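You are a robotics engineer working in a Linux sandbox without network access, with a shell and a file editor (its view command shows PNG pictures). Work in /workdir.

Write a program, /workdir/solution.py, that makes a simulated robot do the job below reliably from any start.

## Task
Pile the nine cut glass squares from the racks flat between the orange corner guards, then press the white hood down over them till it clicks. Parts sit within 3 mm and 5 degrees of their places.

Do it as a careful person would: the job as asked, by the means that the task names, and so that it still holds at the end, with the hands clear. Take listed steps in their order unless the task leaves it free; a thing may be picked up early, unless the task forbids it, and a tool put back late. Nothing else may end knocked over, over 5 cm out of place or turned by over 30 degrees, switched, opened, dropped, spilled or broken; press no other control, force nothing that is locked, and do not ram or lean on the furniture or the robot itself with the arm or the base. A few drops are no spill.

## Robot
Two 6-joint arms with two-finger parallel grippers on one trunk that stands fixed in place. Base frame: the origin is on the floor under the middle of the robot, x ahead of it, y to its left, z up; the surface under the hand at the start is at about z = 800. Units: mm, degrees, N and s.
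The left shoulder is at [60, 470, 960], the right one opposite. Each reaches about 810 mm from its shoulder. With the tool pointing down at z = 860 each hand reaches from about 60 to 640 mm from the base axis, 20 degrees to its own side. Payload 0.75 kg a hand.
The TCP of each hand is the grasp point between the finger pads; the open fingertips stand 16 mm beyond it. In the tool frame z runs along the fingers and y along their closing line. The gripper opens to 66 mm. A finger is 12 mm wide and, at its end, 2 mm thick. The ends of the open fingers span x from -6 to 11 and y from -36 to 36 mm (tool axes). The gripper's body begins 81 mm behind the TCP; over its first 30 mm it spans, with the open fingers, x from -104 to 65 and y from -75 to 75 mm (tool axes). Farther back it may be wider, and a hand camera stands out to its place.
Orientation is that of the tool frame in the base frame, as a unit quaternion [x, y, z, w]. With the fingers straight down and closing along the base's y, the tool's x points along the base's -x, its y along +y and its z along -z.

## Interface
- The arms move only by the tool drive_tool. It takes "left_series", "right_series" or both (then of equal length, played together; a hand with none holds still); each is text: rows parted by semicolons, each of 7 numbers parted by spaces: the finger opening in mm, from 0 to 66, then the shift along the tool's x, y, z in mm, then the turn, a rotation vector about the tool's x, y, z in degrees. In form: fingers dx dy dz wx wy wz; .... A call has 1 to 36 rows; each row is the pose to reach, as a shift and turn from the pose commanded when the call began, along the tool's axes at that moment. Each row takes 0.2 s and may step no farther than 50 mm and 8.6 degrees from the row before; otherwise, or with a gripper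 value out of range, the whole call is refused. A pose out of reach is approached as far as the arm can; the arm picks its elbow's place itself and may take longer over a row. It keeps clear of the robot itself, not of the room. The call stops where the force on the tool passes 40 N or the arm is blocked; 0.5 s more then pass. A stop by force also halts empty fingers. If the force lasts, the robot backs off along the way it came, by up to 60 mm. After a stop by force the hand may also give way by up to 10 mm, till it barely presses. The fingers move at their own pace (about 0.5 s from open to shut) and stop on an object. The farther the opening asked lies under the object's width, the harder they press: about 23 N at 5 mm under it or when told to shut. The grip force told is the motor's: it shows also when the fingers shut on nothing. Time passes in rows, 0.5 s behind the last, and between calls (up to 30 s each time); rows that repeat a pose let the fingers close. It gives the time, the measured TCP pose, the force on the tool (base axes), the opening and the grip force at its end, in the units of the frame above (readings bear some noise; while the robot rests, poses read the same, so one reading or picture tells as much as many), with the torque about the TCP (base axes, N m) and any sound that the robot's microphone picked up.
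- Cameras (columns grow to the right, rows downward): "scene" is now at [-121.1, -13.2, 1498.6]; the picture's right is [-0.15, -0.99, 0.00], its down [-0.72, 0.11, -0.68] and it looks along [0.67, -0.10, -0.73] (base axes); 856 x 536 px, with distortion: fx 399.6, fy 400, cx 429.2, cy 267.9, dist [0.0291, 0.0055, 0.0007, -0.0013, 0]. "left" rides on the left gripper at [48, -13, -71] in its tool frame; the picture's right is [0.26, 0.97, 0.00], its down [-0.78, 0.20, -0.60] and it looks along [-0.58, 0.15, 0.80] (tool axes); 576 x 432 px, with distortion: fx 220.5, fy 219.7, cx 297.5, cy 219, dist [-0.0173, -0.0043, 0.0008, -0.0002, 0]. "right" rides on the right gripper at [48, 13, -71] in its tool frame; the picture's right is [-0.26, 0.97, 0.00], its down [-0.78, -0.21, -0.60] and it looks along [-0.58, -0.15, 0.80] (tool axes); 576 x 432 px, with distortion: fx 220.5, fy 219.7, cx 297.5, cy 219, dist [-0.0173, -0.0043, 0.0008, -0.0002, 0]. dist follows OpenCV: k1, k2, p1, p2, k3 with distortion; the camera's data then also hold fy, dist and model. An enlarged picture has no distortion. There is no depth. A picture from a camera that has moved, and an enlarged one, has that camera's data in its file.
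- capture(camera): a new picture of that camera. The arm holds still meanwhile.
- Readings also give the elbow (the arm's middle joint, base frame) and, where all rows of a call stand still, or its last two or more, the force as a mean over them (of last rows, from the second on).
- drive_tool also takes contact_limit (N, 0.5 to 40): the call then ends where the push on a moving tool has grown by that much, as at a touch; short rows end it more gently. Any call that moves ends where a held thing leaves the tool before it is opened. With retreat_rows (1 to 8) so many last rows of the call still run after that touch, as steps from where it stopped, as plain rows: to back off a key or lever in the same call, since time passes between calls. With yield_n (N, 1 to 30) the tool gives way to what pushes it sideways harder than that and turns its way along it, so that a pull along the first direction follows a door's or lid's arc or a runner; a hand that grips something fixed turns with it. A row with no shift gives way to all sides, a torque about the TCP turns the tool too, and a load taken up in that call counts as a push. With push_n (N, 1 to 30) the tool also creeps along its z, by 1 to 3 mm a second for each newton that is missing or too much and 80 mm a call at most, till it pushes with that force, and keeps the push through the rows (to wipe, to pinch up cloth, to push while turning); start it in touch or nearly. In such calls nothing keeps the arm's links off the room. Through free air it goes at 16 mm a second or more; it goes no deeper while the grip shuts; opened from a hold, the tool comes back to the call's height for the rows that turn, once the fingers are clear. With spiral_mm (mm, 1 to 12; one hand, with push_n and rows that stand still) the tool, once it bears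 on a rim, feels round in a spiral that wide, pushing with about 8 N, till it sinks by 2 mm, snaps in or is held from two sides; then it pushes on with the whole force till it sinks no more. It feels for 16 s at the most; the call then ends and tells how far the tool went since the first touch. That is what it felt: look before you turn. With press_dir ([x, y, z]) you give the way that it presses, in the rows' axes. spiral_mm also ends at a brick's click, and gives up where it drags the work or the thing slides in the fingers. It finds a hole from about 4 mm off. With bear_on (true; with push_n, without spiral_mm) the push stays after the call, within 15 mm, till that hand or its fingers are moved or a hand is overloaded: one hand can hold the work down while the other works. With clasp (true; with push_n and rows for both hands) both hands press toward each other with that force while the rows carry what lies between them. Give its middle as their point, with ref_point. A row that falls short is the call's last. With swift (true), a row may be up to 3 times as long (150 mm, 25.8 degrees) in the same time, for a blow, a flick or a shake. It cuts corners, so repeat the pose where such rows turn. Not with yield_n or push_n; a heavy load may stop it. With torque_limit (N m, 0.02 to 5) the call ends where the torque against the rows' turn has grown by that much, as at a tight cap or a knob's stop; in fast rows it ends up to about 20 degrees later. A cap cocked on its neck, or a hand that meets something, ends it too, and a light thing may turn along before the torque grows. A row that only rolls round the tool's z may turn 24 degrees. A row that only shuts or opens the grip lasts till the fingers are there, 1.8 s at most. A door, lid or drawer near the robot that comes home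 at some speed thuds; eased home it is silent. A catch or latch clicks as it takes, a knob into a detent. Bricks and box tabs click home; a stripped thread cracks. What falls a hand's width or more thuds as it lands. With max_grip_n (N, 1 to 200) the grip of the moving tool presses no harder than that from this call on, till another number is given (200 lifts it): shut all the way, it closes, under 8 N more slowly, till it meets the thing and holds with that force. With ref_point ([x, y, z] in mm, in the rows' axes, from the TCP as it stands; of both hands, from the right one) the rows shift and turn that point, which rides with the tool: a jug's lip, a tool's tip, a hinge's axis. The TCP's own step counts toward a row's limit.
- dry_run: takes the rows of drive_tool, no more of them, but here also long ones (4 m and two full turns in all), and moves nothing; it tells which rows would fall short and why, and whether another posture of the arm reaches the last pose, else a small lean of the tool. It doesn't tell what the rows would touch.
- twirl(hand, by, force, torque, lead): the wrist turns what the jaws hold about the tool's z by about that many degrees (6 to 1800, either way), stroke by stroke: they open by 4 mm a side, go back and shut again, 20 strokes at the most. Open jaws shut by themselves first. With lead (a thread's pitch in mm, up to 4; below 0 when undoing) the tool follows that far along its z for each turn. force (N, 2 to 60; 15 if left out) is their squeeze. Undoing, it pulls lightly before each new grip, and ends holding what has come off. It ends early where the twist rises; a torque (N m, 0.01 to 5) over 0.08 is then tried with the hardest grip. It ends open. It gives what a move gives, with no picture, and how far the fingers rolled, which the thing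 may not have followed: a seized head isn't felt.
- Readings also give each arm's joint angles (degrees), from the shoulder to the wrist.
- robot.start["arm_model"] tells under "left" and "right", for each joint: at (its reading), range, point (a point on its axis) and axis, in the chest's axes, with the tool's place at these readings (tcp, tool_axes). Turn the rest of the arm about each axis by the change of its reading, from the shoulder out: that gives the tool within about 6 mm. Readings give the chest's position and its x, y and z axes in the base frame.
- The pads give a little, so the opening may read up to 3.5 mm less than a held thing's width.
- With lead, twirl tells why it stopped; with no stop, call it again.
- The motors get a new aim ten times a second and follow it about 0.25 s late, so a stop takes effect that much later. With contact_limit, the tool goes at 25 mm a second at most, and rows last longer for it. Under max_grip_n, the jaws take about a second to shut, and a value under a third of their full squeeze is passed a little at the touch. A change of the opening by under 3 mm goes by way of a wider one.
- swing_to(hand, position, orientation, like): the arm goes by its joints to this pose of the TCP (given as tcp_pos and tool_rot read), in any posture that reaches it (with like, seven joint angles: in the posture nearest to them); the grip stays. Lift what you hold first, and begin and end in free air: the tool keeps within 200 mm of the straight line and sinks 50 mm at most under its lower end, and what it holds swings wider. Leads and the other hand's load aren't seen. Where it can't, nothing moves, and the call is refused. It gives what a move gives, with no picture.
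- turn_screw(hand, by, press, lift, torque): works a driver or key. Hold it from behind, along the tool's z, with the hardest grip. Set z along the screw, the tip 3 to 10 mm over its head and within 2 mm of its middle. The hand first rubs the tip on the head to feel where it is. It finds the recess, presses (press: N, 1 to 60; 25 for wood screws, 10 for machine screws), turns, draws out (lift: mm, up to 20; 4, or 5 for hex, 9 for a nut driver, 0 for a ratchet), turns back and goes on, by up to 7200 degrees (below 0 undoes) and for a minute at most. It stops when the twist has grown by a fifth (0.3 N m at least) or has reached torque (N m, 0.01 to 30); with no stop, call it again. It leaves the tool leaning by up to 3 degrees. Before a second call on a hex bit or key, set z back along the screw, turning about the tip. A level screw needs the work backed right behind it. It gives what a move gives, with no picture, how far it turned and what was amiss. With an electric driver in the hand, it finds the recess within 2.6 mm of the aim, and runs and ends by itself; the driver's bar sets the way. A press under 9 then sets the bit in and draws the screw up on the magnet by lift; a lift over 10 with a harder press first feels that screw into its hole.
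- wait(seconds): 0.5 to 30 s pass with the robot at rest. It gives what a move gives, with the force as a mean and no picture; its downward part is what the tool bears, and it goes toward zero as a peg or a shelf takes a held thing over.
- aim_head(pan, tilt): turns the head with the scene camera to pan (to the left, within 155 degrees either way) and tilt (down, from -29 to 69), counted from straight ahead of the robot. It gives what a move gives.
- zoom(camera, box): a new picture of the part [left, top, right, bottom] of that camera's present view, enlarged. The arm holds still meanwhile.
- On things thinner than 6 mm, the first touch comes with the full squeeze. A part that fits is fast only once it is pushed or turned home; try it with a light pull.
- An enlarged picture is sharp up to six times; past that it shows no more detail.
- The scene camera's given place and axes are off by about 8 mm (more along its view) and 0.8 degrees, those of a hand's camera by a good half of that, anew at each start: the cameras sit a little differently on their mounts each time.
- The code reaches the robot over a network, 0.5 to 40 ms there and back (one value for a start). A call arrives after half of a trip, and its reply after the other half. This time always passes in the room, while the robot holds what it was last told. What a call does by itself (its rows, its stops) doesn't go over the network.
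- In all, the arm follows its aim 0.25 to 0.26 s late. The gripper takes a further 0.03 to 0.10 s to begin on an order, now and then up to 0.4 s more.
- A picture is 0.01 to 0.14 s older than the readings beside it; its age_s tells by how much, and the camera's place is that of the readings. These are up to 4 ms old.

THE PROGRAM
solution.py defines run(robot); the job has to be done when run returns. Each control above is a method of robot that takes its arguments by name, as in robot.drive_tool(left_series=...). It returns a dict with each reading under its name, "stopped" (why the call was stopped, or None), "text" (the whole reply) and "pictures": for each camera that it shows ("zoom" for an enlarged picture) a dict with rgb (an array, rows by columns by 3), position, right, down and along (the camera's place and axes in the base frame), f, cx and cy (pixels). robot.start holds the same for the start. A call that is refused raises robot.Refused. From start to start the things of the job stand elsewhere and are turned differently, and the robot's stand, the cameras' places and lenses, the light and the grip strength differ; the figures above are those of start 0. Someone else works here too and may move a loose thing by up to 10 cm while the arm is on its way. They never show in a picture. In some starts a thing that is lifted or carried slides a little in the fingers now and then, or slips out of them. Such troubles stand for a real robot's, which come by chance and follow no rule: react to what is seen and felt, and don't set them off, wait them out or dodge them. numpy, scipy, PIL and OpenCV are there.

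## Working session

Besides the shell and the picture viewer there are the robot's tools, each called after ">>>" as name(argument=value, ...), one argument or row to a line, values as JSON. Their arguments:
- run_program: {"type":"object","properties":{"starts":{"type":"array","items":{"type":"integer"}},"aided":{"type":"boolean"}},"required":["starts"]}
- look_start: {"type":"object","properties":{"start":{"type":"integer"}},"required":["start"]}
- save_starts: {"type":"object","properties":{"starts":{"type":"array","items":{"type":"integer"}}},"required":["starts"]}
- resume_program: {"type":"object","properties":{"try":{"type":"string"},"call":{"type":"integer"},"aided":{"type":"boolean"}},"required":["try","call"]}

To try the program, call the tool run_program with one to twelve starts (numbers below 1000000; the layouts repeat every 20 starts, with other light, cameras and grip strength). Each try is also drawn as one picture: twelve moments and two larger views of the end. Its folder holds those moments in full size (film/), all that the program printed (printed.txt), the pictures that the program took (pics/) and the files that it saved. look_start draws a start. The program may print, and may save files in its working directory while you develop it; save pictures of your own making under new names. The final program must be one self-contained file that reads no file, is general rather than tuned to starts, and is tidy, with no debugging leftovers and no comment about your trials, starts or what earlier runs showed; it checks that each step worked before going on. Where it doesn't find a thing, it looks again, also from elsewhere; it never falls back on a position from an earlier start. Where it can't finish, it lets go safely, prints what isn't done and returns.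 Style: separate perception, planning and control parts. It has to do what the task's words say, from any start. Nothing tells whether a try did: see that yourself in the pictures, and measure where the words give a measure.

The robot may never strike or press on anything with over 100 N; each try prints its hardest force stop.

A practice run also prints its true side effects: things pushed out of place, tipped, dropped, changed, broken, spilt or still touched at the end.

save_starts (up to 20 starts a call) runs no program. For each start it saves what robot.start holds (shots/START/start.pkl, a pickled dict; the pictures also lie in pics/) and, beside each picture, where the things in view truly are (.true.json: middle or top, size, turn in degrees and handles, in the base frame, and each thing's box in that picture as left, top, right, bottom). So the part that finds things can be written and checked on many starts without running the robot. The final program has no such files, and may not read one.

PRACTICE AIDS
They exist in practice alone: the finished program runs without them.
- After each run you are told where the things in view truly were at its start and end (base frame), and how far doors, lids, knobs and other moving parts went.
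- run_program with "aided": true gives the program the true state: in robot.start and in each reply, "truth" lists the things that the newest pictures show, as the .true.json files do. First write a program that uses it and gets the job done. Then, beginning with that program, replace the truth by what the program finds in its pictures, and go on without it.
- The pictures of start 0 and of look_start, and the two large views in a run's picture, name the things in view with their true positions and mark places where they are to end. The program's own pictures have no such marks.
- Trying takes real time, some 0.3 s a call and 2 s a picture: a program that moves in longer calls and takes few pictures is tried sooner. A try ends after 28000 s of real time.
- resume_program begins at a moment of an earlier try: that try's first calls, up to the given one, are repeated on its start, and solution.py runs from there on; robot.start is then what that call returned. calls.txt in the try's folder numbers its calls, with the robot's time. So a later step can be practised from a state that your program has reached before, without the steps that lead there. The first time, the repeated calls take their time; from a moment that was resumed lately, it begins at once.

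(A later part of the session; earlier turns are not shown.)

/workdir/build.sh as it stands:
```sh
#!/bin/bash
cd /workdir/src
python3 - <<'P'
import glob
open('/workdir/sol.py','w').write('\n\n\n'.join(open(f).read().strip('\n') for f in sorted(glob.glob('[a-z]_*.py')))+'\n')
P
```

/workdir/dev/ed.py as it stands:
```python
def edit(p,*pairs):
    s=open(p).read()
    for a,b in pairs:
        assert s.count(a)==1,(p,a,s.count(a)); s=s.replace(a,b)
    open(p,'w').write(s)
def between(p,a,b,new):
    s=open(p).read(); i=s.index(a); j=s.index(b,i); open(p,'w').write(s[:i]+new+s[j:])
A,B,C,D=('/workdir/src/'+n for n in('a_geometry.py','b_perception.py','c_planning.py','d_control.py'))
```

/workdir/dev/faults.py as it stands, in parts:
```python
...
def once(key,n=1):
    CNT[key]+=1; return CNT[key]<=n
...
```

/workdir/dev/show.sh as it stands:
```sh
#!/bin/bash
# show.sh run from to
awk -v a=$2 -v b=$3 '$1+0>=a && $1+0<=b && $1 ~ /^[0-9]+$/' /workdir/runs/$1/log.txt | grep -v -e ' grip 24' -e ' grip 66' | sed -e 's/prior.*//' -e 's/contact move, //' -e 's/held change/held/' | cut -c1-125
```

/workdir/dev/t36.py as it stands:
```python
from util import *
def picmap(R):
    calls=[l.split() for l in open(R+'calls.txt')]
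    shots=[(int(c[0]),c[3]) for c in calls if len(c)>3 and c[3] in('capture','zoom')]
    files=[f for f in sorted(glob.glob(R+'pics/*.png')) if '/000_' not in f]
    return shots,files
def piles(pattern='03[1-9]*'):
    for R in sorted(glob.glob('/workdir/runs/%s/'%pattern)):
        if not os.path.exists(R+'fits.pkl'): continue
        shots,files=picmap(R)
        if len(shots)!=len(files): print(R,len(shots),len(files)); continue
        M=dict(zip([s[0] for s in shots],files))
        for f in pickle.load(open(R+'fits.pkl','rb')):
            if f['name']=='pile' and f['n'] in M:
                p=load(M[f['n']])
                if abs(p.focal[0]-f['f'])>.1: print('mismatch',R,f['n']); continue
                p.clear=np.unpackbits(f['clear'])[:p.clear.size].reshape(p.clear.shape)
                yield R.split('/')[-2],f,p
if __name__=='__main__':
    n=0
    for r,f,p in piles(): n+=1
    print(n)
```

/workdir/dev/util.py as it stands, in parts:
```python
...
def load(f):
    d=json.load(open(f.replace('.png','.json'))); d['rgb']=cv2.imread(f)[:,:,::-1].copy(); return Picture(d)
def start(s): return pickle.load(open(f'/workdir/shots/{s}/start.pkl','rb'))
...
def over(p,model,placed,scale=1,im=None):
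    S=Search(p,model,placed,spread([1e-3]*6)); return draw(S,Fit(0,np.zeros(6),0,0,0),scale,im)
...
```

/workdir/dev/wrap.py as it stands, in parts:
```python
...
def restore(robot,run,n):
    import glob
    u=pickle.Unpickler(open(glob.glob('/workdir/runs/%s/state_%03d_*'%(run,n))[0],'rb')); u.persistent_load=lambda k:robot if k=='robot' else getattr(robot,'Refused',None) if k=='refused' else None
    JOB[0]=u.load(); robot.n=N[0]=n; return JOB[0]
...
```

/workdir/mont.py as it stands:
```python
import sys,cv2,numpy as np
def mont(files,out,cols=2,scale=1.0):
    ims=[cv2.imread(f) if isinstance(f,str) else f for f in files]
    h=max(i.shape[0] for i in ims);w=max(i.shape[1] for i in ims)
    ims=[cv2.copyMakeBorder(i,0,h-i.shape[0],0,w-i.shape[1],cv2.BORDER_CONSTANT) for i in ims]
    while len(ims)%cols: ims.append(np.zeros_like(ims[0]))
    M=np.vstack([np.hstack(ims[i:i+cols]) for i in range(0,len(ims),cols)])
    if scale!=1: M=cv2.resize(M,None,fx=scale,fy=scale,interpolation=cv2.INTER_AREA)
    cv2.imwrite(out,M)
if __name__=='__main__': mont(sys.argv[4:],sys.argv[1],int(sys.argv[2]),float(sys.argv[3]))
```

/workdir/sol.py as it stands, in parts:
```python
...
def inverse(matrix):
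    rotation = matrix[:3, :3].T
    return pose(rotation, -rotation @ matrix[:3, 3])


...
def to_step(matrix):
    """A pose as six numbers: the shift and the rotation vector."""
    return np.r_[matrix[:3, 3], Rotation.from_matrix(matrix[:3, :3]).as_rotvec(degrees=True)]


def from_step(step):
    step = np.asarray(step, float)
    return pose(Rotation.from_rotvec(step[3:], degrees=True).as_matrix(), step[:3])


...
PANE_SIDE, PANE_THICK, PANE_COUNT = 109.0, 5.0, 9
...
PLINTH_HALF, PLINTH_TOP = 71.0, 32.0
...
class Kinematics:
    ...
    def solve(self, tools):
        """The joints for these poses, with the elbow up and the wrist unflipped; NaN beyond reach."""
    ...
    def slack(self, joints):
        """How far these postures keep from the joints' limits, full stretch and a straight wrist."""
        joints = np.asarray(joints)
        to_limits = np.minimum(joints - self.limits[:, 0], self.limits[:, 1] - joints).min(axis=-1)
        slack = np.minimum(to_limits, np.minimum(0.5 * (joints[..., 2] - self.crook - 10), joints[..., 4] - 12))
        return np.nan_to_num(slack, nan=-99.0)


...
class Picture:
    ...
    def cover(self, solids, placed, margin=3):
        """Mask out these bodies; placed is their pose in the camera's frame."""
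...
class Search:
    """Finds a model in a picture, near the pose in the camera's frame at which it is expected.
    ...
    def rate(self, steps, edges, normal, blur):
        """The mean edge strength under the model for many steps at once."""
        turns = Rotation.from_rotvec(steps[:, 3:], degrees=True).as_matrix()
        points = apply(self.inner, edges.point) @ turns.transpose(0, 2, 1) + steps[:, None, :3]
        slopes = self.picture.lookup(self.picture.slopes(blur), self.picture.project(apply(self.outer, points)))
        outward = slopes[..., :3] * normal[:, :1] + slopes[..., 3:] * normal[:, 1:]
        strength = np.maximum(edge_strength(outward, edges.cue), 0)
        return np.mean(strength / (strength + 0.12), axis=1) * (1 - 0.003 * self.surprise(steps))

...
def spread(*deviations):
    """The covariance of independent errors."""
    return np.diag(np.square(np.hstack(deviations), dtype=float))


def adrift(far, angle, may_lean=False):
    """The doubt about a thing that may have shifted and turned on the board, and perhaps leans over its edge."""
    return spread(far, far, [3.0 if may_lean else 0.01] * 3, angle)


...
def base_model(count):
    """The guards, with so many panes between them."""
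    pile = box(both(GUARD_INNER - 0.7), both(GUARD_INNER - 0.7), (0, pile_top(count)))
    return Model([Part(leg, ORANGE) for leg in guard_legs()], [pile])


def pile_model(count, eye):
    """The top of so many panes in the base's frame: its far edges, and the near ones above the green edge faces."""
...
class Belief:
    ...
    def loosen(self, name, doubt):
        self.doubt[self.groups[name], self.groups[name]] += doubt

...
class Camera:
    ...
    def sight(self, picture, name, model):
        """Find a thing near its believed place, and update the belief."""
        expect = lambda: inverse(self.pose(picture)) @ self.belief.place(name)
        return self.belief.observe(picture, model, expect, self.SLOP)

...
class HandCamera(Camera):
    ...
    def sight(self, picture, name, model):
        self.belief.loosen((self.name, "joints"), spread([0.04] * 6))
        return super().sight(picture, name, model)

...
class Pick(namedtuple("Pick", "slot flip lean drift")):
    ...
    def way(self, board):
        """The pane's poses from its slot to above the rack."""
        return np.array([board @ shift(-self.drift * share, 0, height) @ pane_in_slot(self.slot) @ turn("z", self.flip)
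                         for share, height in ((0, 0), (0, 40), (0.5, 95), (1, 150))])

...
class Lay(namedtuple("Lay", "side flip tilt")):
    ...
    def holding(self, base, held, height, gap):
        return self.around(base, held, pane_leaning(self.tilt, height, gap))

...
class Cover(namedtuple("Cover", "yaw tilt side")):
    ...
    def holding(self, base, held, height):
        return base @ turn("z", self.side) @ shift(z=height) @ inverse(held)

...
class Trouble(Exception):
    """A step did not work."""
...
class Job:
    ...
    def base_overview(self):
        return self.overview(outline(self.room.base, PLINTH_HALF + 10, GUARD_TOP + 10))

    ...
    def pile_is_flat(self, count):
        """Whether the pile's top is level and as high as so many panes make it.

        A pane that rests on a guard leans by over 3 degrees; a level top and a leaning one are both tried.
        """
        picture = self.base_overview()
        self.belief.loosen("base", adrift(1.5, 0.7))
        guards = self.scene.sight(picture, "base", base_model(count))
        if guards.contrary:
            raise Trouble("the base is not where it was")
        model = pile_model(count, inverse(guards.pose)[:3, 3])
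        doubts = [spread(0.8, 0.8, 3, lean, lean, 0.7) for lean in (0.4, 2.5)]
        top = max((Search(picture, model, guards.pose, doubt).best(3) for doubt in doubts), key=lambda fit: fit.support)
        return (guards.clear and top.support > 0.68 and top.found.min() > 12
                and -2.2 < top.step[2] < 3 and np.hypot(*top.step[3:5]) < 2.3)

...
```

```bash
cd /workdir && ls runs/038_start315 runs/038_start315/pics; cat runs/038_start315/log.txt | cut -c1-150; cat runs/038_start315/printed.txt; cat runs/038_start315/calls.txt; python3 dev/odd.py 038
```

```text
runs/038_start315:
calls.txt
film
film.png
log.txt
o005_finger.jpg
o010_finger.jpg
o013_rack.jpg
o014_base.jpg
pics
printed.txt
solution.py

runs/038_start315/pics:
000_left.json
000_left.png
000_right.json
000_right.png
000_scene.json
000_scene.png
003_left.json
003_left.png
006_left.json
006_left.png
010_right.json
010_right.png
012_right.json
012_right.png
015_scene.json
015_scene.png
016_zoom.json
016_zoom.png
017_zoom.json
017_zoom.png
019_zoom.json
019_zoom.png
2 grip 24.0 23.9
4 grip 66.0 65.6
5 finger [-0.0 -0.0 0.1 -0.2 0.1 0.5] sup 1.00/135 z2 1 prior [1.6 1.7 1.6 0.5 0.5 0.5] 1.2s
5 finger [0.1 -0.1 -0.1 -0.1 -0.0 -0.0] sup 0.97/109 z2 0 prior [0.5 0.5 0.8 0.4 0.4 0.3] 0.5s
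5 finger [-0.1 -0.0 0.1 -0.0 0.1 0.1] sup 0.99/136 z2 0 prior [0.4 0.4 0.7 0.4 0.4 0.3] 0.3s
7 grip 24.0 23.6
9 grip 66.0 65.9
10 finger [-0.2 -0.2 -0.2 0.2 -0.3 0.3] sup 0.98/162 z2 1 prior [1.6 1.6 1.6 0.5 0.5 0.5] 2.3s
10 finger [0.2 0.2 -0.3 0.2 -0.2 0.1] sup 0.96/130 z2 1 prior [0.4 0.4 0.7 0.4 0.4 0.3] 1.3s
10 finger [-0.2 -0.1 0.3 0.0 -0.1 0.1] sup 0.99/162 z2 1 prior [0.4 0.4 0.7 0.3 0.3 0.3] 3.0s
13 rack [-1.4 0.5 1.8 0.1 -0.1 0.1] sup 0.96/402 z2 0 prior [24.0 23.6 12.3 0.8 0.8 3.1] 37.1s
14 base [3.1 1.8 -5.0 0.0 -0.2 -0.0] sup 0.94/184 z2 1 prior [23.0 22.8 4.6 0.6 0.6 3.1] 12.8s
1 1.7 s swing_to
2 3.2 s drive_tool
3 3.2 s capture
4 5.1 s drive_tool
5 5.1 s capture
6 13.1 s swing_to
7 14.6 s drive_tool
8 14.6 s capture
9 16.4 s drive_tool
10 16.4 s capture
11 25.2 s aim_head
12 25.3 s capture
13 25.7 s zoom
14 36.8 s zoom
15 42.1 s zoom
038_start300 pile z -1.2..1.5 sup>=0.95 tilt<=1.0 err  miss 2.5 tilt 52 152:H[0,0,5,0,0,0]
038_start303 pile z 0.1..1.7 sup>=0.87 tilt<=0.7 err  miss 2.0 tilt 60 130:H[0,0,4,0,0,0] 160:H[0,0,5,-1,0,0]
038_start307 pile z 0.4..1.8 sup>=0.95 tilt<=0.5 err  miss 2.6 tilt 60 
038_start310 pile z -0.6..1.5 sup>=0.97 tilt<=0.9 err  miss 1.4 tilt 52 150:H[0,0,6,0,0,0]
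038_start312 pile z -1.2..1.3 sup>=0.87 tilt<=0.8 err  miss 1.4 tilt 60 151:H[-1,0,4,1,0,0] 248:H[0,0,6,0,0,0] 279:H[0,0,4,0,-1,0] 288:up8 294:base?0.64/33
038_start313 pile z 1.1..2.0 sup>=0.94 tilt<=0.9 err  miss 1.4 tilt 60 260:H[-1,0,8,0,0,0]
038_start315  err  miss 0.0 tilt 0 
038_start316 pile z -1.2..1.3 sup>=0.89 tilt<=1.1 err  miss 1.9 tilt 38 
038_start317 pile z 0.3..1.7 sup>=0.76 tilt<=2.0 err  miss 1.4 tilt 52 152:H[0,0,4,0,0,0] 217:H[0,0,8,0,0,0] 225:up6 226:H[0,0,6,0,0,0]
038_start319 pile z -0.7..1.5 sup>=0.98 tilt<=0.7 err  miss 2.1 tilt 26 
038_start321 pile z -0.5..1.4 sup>=0.76 tilt<=2.0 err  miss 1.4 tilt 45 276:H[0,0,5,0,0,0] 302:H[-1,11,-6,9,1,0] <302 Setback: there is no free way for the right arm.> <309 Setback: there is no free way for the right arm.> 320:hood?0.39/512
038_start325 pile z -0.9..1.2 sup>=0.88 tilt<=0.8 err  miss 2.5 tilt 26 310:hood?0.52/294
```

```bash
cd /workdir && dev/show.sh 038_start321 285 353 | cut -c1-170
```

```text
285 off [0.8 -0.6 2.4] 0.4 deg op 65.8 0.5
286 off [0.9 -0.3 3.5] 0.4 deg op 65.6 0.0
287 off [-0.0 -1.2 -0.9] 0.2 deg op 65.6 0.1
290 base [-0.1 -0.1 0.1 -0.0 0.1 0.0] sup 0.94/218 z2 0 
290 pile [-0.4 0.2 1.0 0.1 -0.5 -0.3] sup 0.76/174 z2 2 
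290 pile [0.2 -0.9 0.3 1.9 -0.7 0.8] sup 0.81/175 z2 3 
291 hood [0.1 -0.0 -0.0 -0.0 -0.0 0.1] sup 0.91/515 z2 0 
291 COVER None
291 COVER (np.float64(36.58723969158922), Cover(yaw=270, tilt=50, side=0))
294 base [-2.0 0.6 -0.7 -0.1 0.1 -0.0] sup 0.74/125 z2 3 
296 hood [-0.4 0.9 -1.1 -0.3 0.3 -0.1] sup 0.85/182 z2 3 
297 settle 1 moves, miss 0.9
298 hood [-0.2 0.4 -0.6 -0.1 0.2 -0.2] sup 1.00/126 z2 2 
299 settle 1 moves, miss 0.4
300 grip 0 28.1
302 hood [-1.4 1.6 -0.4 1.3 -1.3 -2.1] sup 0.73/128 z2 3 
302 hood [0.0 4.2 -2.9 0.1 0.6 -0.4] sup 0.74/124 z2 1 
302 hood [-0.4 5.9 -6.4 9.3 0.9 -0.2] sup 0.98/126 z2 3 
302 held [-0.8 10.7 -6.0 9.3 0.9 -0.2] in base [170.1 -164.1 121.2]
302 SAID Setback: there is no free way for the right arm.
303 off [-0.5 -1.2 1.8] 0.3 deg op 28.7 26.0
305 hood [0.0 -0.3 0.1 0.3 -0.2 -0.0] sup 0.89/126 z2 0 
305 hood [0.0 -0.3 0.1 0.3 -0.2 -0.0] sup 0.89/126 z2 0 
305 hood [-0.0 -0.3 0.1 0.4 -0.3 -0.1] sup 0.89/126 z2 0 
305 held [0.1 -0.2 0.1 0.3 -0.2 -0.0] in base [142.8 -615.7 272.9]
308 base [-0.1 -0.1 0.1 -0.0 0.1 -0.0] sup 0.94/174 z2 0 
309 hood [0.1 0.3 0.0 0.3 -0.1 0.0] sup 0.89/126 z2 0 
309 hood [0.1 0.3 0.0 0.3 -0.1 0.0] sup 0.89/126 z2 0 
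309 hood [0.1 0.3 0.0 0.3 -0.1 0.0] sup 0.90/126 z2 0 
309 held [0.1 0.4 0.0 0.3 -0.1 0.0] in base [142.0 -615.8 272.6]
309 SAID Setback: there is no free way for the right arm.
310 hood [0.0 0.4 0.1 0.4 -0.1 -0.0] sup 0.89/126 z2 0 
310 hood [0.0 0.5 0.1 0.4 -0.1 -0.0] sup 0.89/126 z2 0 
310 hood [0.0 0.5 0.1 0.5 -0.1 -0.0] sup 0.89/126 z2 0 
310 held [-0.0 0.2 0.0 0.1 0.0 -0.0] in base [141.8 -615.9 272.5]
312 off [0.0 -0.0 1.7] 0.3 deg op 28.6 25.8
314 off [1.0 0.6 0.6] 0.1 deg op 66.3 0.1
315 off [-0.3 -0.2 -0.4] 0.2 deg op 66.3 0.0
320 hood [-1.3 2.2 -7.7 0.7 0.8 0.5] sup 0.39/512 z2 9 
323 base [-0.2 -0.1 0.1 -0.0 0.1 -0.1] sup 0.90/173 z2 0 
324 hood [-1.4 0.3 1.4 0.0 -0.1 0.0] sup 0.90/456 z2 0 
324 stock 9 []
325 base [0.1 -0.0 -0.0 -0.0 0.1 0.0] sup 0.94/218 z2 0 
325 pile [-0.4 0.2 0.9 0.2 -0.5 -0.2] sup 0.78/174 z2 2 
325 pile [0.2 -0.9 0.3 1.9 -0.7 0.8] sup 0.83/176 z2 3 
326 hood [-0.2 0.1 0.2 0.0 0.1 -0.1] sup 0.93/566 z2 0 
326 COVER None
326 COVER (np.float64(38.843696235364966), Cover(yaw=345, tilt=-50, side=90))
330 base [1.9 1.1 2.4 0.1 0.5 -0.1] sup 0.86/244 z2 2 
332 hood [-1.3 0.5 -2.3 -0.2 0.5 0.2] sup 0.83/174 z2 2 
333 settle 1 moves, miss 0.5
334 hood [0.7 -0.2 -0.2 -0.0 0.4 -0.1] sup 0.91/214 z2 2 
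335 settle 1 moves, miss 0.5
336 grip 0 28.4
338 hood [1.1 -1.0 0.3 0.3 0.0 0.2] sup 0.96/265 z2 1 
338 hood [1.1 -1.0 0.3 0.3 -0.0 0.2] sup 0.96/265 z2 0 
338 hood [1.6 -0.8 -0.0 -0.9 -1.1 -0.4] sup 0.89/266 z2 0 
338 held [1.0 -0.8 0.3 0.3 0.0 0.2] in base [-172.8 -171.6 126.3]
340 base [-0.1 -0.0 -0.0 -0.0 0.1 -0.0] sup 0.94/185 z2 0 
342 settle 2 moves, miss 0.6
343 hood [1.0 -1.2 0.4 0.2 -0.1 0.2] sup 0.73/260 z2 1 
343 hood [1.0 -1.2 0.4 0.1 -0.1 0.1] sup 0.72/260 z2 0 
343 hood [1.1 -1.2 0.4 0.2 -0.1 0.1] sup 0.72/261 z2 0 
343 held [0.0 -0.3 0.1 -0.1 -0.1 -0.1] in base [0.4 0.1 105.8]
343 base [0.0 0.0 0.0 0.0 0.0 0.0] sup 0.00/0 z2 0 
344 off [-0.3 0.4 -3.1] 0.3 deg op 28.4 25.4
345 off [-0.9 -0.1 1.5] 0.2 deg op 28.4 25.8
346 off [-1.0 -0.5 3.8] 0.1 deg op 28.3 26.0
347 drive_tool heard snap
347 off [0.2 0.2 11.5] 0.6 deg op 28.3 25.9
348 off [-0.1 -0.1 0.2] 0.2 deg op 28.3 26.4
350 off [-0.4 0.3 -1.7] 0.3 deg op 65.9 0.0
353 hood [-1.6 -0.7 2.3 0.2 -0.4 0.0] sup 1.00/547 z2 2 
353 SAID Done: the panes lie flat between the guards and the hood has clicked home.
```

```bash
cd /workdir && free -m; dmesg 2>/dev/null | tail -20; cat /sys/fs/cgroup/memory.max /sys/fs/cgroup/memory.peak /sys/fs/cgroup/memory.events 2>/dev/null; ls -la --time-style=full-iso runs/038_start315 | head -20; ls -la --time-style=full-iso runs/038_start316 | head -12
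```

```text
               total        used        free      shared  buff/cache   available
Mem:            3984         353        3258          13         611        3631
Swap:              0           0           0
total 1768
drwxr-xr-x   4 agent agent    4096 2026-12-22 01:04:52.520382564 +0000 .
drwxr-xr-x 106 agent agent    4096 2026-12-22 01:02:45.544382564 +0000 ..
-rw-r--r--   1 agent agent     262 1970-01-01 00:00:00.000000000 +0000 calls.txt
drwxr-xr-x   2 agent agent    4096 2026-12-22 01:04:52.348382564 +0000 film
-rw-r--r--   1 agent agent 1294793 1970-01-01 00:00:00.000000000 +0000 film.png
-rw-r--r--   1 agent agent     821 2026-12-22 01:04:20.912382564 +0000 log.txt
-rw-r--r--   1 agent agent   72337 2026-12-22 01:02:07.983364618 +0000 o005_finger.jpg
-rw-r--r--   1 agent agent   74494 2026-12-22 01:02:34.559401940 +0000 o010_finger.jpg
-rw-r--r--   1 agent agent  170698 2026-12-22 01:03:45.592382564 +0000 o013_rack.jpg
-rw-r--r--   1 agent agent  158243 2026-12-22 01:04:20.968245284 +0000 o014_base.jpg
drwxr-xr-x   2 agent agent    4096 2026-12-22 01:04:24.358116848 +0000 pics
-rw-r--r--   1 agent agent       0 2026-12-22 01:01:53.736382564 +0000 printed.txt
-rw-r--r--   1 agent agent      91 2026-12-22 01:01:53.304586526 +0000 solution.py
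total 18320
drwxr-xr-x   4 agent agent    4096 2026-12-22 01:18:06.788382564 +0000 .
drwxr-xr-x 106 agent agent    4096 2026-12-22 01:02:45.544382564 +0000 ..
-rw-r--r--   1 agent agent    6615 1970-01-01 00:00:00.000000000 +0000 calls.txt
drwxr-xr-x   2 agent agent    4096 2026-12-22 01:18:06.176382564 +0000 film
-rw-r--r--   1 agent agent 1571346 1970-01-01 00:00:00.000000000 +0000 film.png
-rw-r--r--   1 agent agent 7023559 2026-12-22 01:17:43.564382564 +0000 fits.pkl
-rw-r--r--   1 agent agent   26215 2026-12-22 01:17:43.553726349 +0000 log.txt
-rw-r--r--   1 agent agent  161079 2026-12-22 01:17:43.569406849 +0000 moves.pkl
-rw-r--r--   1 agent agent   70535 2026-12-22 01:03:35.019675940 +0000 o005_finger.jpg
-rw-r--r--   1 agent agent   78546 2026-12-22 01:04:10.696455114 +0000 o010_finger.jpg
-rw-r--r--   1 agent agent  137384 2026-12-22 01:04:24.448382564 +0000 o013_rack.jpg
```

View /workdir/runs/038_start315/pics/019_zoom.png

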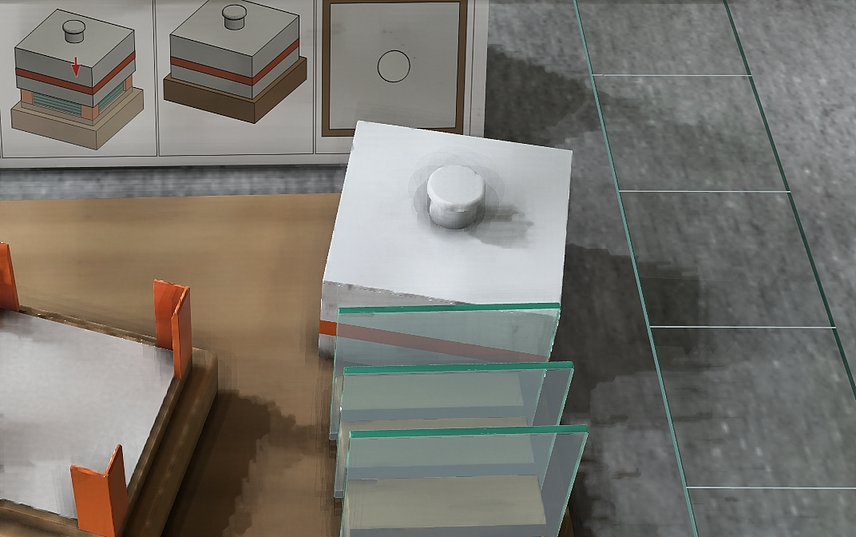

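```bash
cd /workdir/dev && python3 - <<'E'
from ed import *
edit(B,('''        """The mean edge strength under the model for many steps at once."""
        turns =''','''        """The mean edge strength under the model for many steps, in blocks that need little memory."""
        blocks = np.array_split(steps, len(steps) // 400 + 1)
        return np.concatenate([self.rate_block(block, edges, normal, blur) for block in blocks])

    def rate_block(self, steps, edges, normal, blur):
        turns ='''))
edit(D,('np.hypot(*top.step[3:5]) < 2.3','np.hypot(*top.step[3:5]) < 2.8'))
E
cd .. && ./build.sh && cd dev && OMP_NUM_THREADS=1 python3 t38.py
cat > t39.py <<'E'
from t36 import *
ims=[]
for r,f,p in piles('038_start3[12][71]'):
    if np.hypot(*to_step(inverse(f['expected'])@f['pose'])[3:5])>1.5:
        m=pile_model(f['piled'],inverse(f['expected'])[:3,3]); print(r,f['n'],f['piled'],f['support'],inverse(f['expected'])[:3,3])
        ims.append(over(p,m,f['pose'],1))
mont(ims[:2],'/workdir/pics/m.png',1)
E
OMP_NUM_THREADS=1 python3 t39.py
```

```text
rss at import 79
rss before zoom 139 traced peak 50
rss before zoom 184 traced peak 87
rss before zoom 188 traced peak 87
rss 195 traced peak 87 14.934552192687988
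[ 442.53 -118.43    1.05   -0.09    0.64  -11.61] [327.22 102.24  -0.    -0.     0.   -17.13] [375.66  96.18   0.     0.    -0.     1.71]
('left', Pick(slot=(-90.0, 200.0), flip=0, lean=0, drift=0))
pane plan 26 13.415496110916138
(np.float64(45.462843089620335), Cover(yaw=285, tilt=-60, side=0))
hood plan 31 2.0142500400543213
038_start317 261 8 0.8974358974358975 [-399.   -360.88  693.5 ]
038_start321 290 9 0.8057142857142857 [-501.82 -308.19  688.52]
038_start321 325 9 0.8295454545454546 [-501.85 -308.48  688.06]
```

View /workdir/pics/m.png

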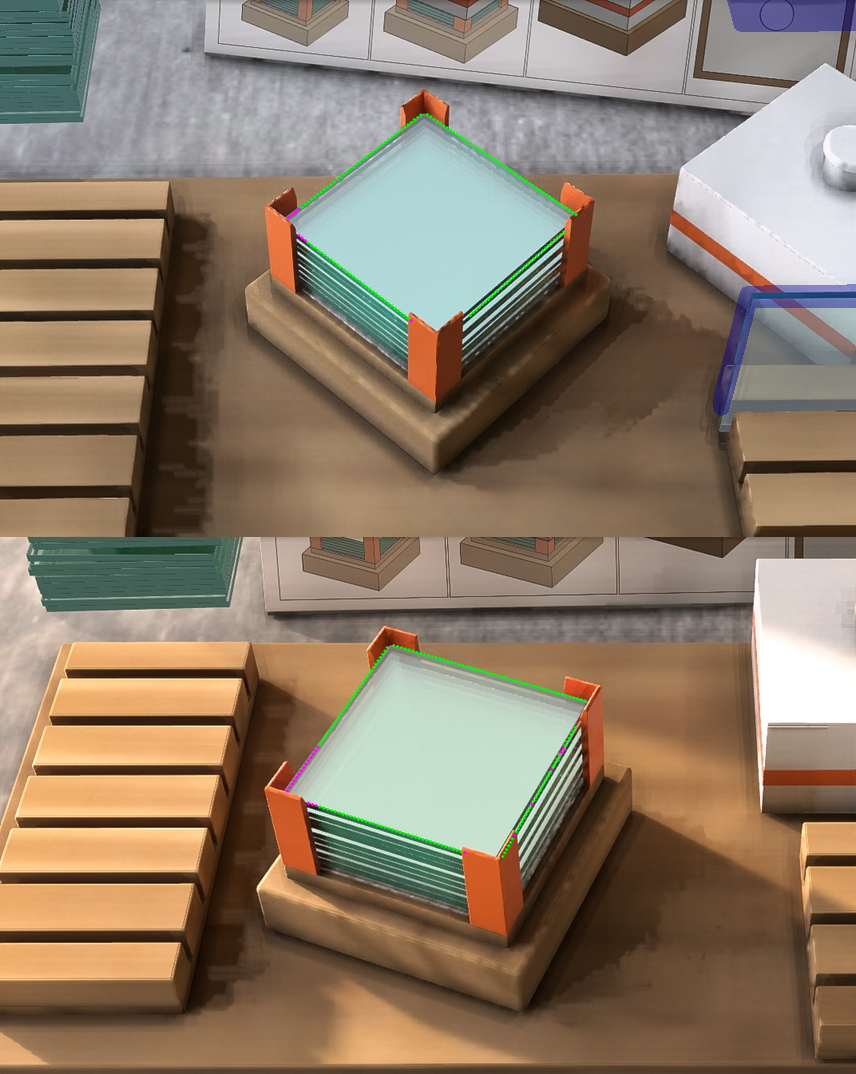

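```bash
cd /workdir/dev && python3 - <<'E'
from ed import *
between(D,'    def pile_is_flat','    def hood_sits','''    def pile_is_flat(self, count):
        """Whether the pile's top is as high as so many panes make it, and has no corner up on a guard."""
        picture = self.base_overview()
        self.belief.loosen("base", adrift(1.5, 0.7))
        guards = self.scene.sight(picture, "base", base_model(count))
        if guards.contrary:
            raise Trouble("the base is not where it was")
        model = pile_model(count, inverse(guards.pose)[:3, 3])
        doubts = [spread(0.8, 0.8, 3, lean, lean, 0.7) for lean in (0.4, 2.5)]
        top = max((Search(picture, model, guards.pose, doubt).best(3) for doubt in doubts), key=lambda fit: fit.support)
        middle, lean = top.step[2], np.radians(np.abs(top.step[3:5]).sum())
        return (guards.clear and top.support > 0.68 and top.found.min() > 12
                and -2.4 < middle < 3.2 and middle + lean * PANE_SIDE / 2 < 5)

''')
E
cd .. && ./build.sh && python3 - <<'E'
import re,glob,numpy as np
rows=[]
for f in glob.glob('runs/03[3-8]*/log.txt'):
    best={}
    for l in open(f):
        w=l.split()
        if len(w)>2 and w[1]=='pile':
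            n=[float(x) for x in re.search(r'\[([^\]]*)\]',l).group(1).split()]; s=float(re.search(r'sup (\S+)/',l).group(1))
            if s>best.get(w[0],(0,))[0]: best[w[0]]=(s,n[2],n[2]+54.5*np.radians(abs(n[3])+abs(n[4])))
    rows+=[b for b in best.values() if b[1]>-3]
print(len(rows)); print(np.percentile(rows,[0,1,5,50,95,99,100],axis=0).round(2))
E
dev/show.sh 038_start325 305 319 | cut -c1-150
```

```text
285
[[ 0.76 -1.2  -0.44]
 [ 0.78 -1.1  -0.21]
 [ 0.82 -0.8   0.17]
 [ 0.96  0.8   1.38]
 [ 0.99  1.68  2.45]
 [ 0.99  1.9   2.79]
 [ 1.    2.    2.93]]
305 base [-0.1 0.2 0.0 0.1 0.1 0.1] sup 0.95/192 z2 0 
309 settle 4 moves, miss 1.1
310 hood [0.6 -0.7 -2.8 -0.3 -0.0 -0.3] sup 0.93/259 z2 2 
310 hood [1.2 -0.8 -2.8 -0.3 0.0 -0.0] sup 0.78/268 z2 0 
310 hood [10.5 -1.1 -3.0 -0.2 0.3 -0.2] sup 0.52/294 z2 2 
310 held [0.6 -0.1 -0.1 0.4 -0.4 -0.0] in base [-0.3 -0.2 106.0]
310 base [0.0 0.0 0.0 0.0 0.0 0.0] sup 0.00/0 z2 0 
311 off [1.9 -0.4 0.2] 0.3 deg op 28.1 33.3
312 off [1.1 -0.4 -0.3] 0.3 deg op 28.1 32.4
313 drive_tool heard snap
313 off [0.3 -0.5 4.0] 0.3 deg op 28.1 33.2
314 off [0.0 -0.1 0.0] 0.4 deg op 28.1 33.0
316 off [0.6 0.6 -2.1] 0.2 deg op 66.2 0.0
319 hood [-1.1 0.7 1.4 0.1 -0.6 0.4] sup 0.95/531 z2 1 
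319 SAID Done: the panes lie flat between the guards and the hood has clicked home.
```

```bash
cd /workdir/dev && ls ../runs/038_start321/state_3* && cat > t40.py <<'E'
import os; os.chdir('/tmp')
from wrap import *
from util import start
class R: Refused=Exception; start=start(1)
job=restore(R(),'038_start321',301); arm,room,cover=job.arm,job.room,job.cover
for name,held in (('planned',arm.load.held),('slid',arm.load.held@from_step([-0.8,10.7,-6.0,9.3,0.9,-0.2]))):
    print(name,'back',arm.kinematics.slack(arm.kinematics.solve(arm.load.way@inverse(held))).round(1))
    for side in (0,90,180,270):
        c=cover._replace(side=side); T=np.array([c.holding(room.base,held,h) for h in (c.ABOVE,PLINTH_TOP,PLINTH_TOP-30)]); J=arm.kinematics.solve(T)
        print(side,arm.kinematics.slack(J).round(1),J[0].round(0))
E
OMP_NUM_THREADS=1 python3 t40.py
```

```text
../runs/038_start321/state_301_set_hood.pkl
../runs/038_start321/state_308_set_hood.pkl
../runs/038_start321/state_324_check_pile.pkl
../runs/038_start321/state_326_take_hood.pkl
../runs/038_start321/state_337_set_hood.pkl
../runs/038_start321/state_345_press_hood.pkl
../runs/038_start321/state_350_check_hood.pkl
planned back [22.4 21.9 15.7]
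0 [10.4 17.5 15.3] [ 51.  44.  42.  18.  46. 157.]
90 [-99. -99. -99.] [43. nan nan nan nan nan]
180 [-99. -99. -99.] [57. nan nan nan nan nan]
270 [-99. -99. -99.] [68. nan nan nan nan nan]
slid back [19.7 18.9 10.1]
0 [-99.    7.9  10.1] [52. nan nan nan nan nan]
90 [-99. -99. -99.] [45. nan nan nan nan nan]
180 [-99. -99. -99.] [57. nan nan nan nan nan]
270 [-99. -99. -99.] [65. nan nan nan nan nan]
```

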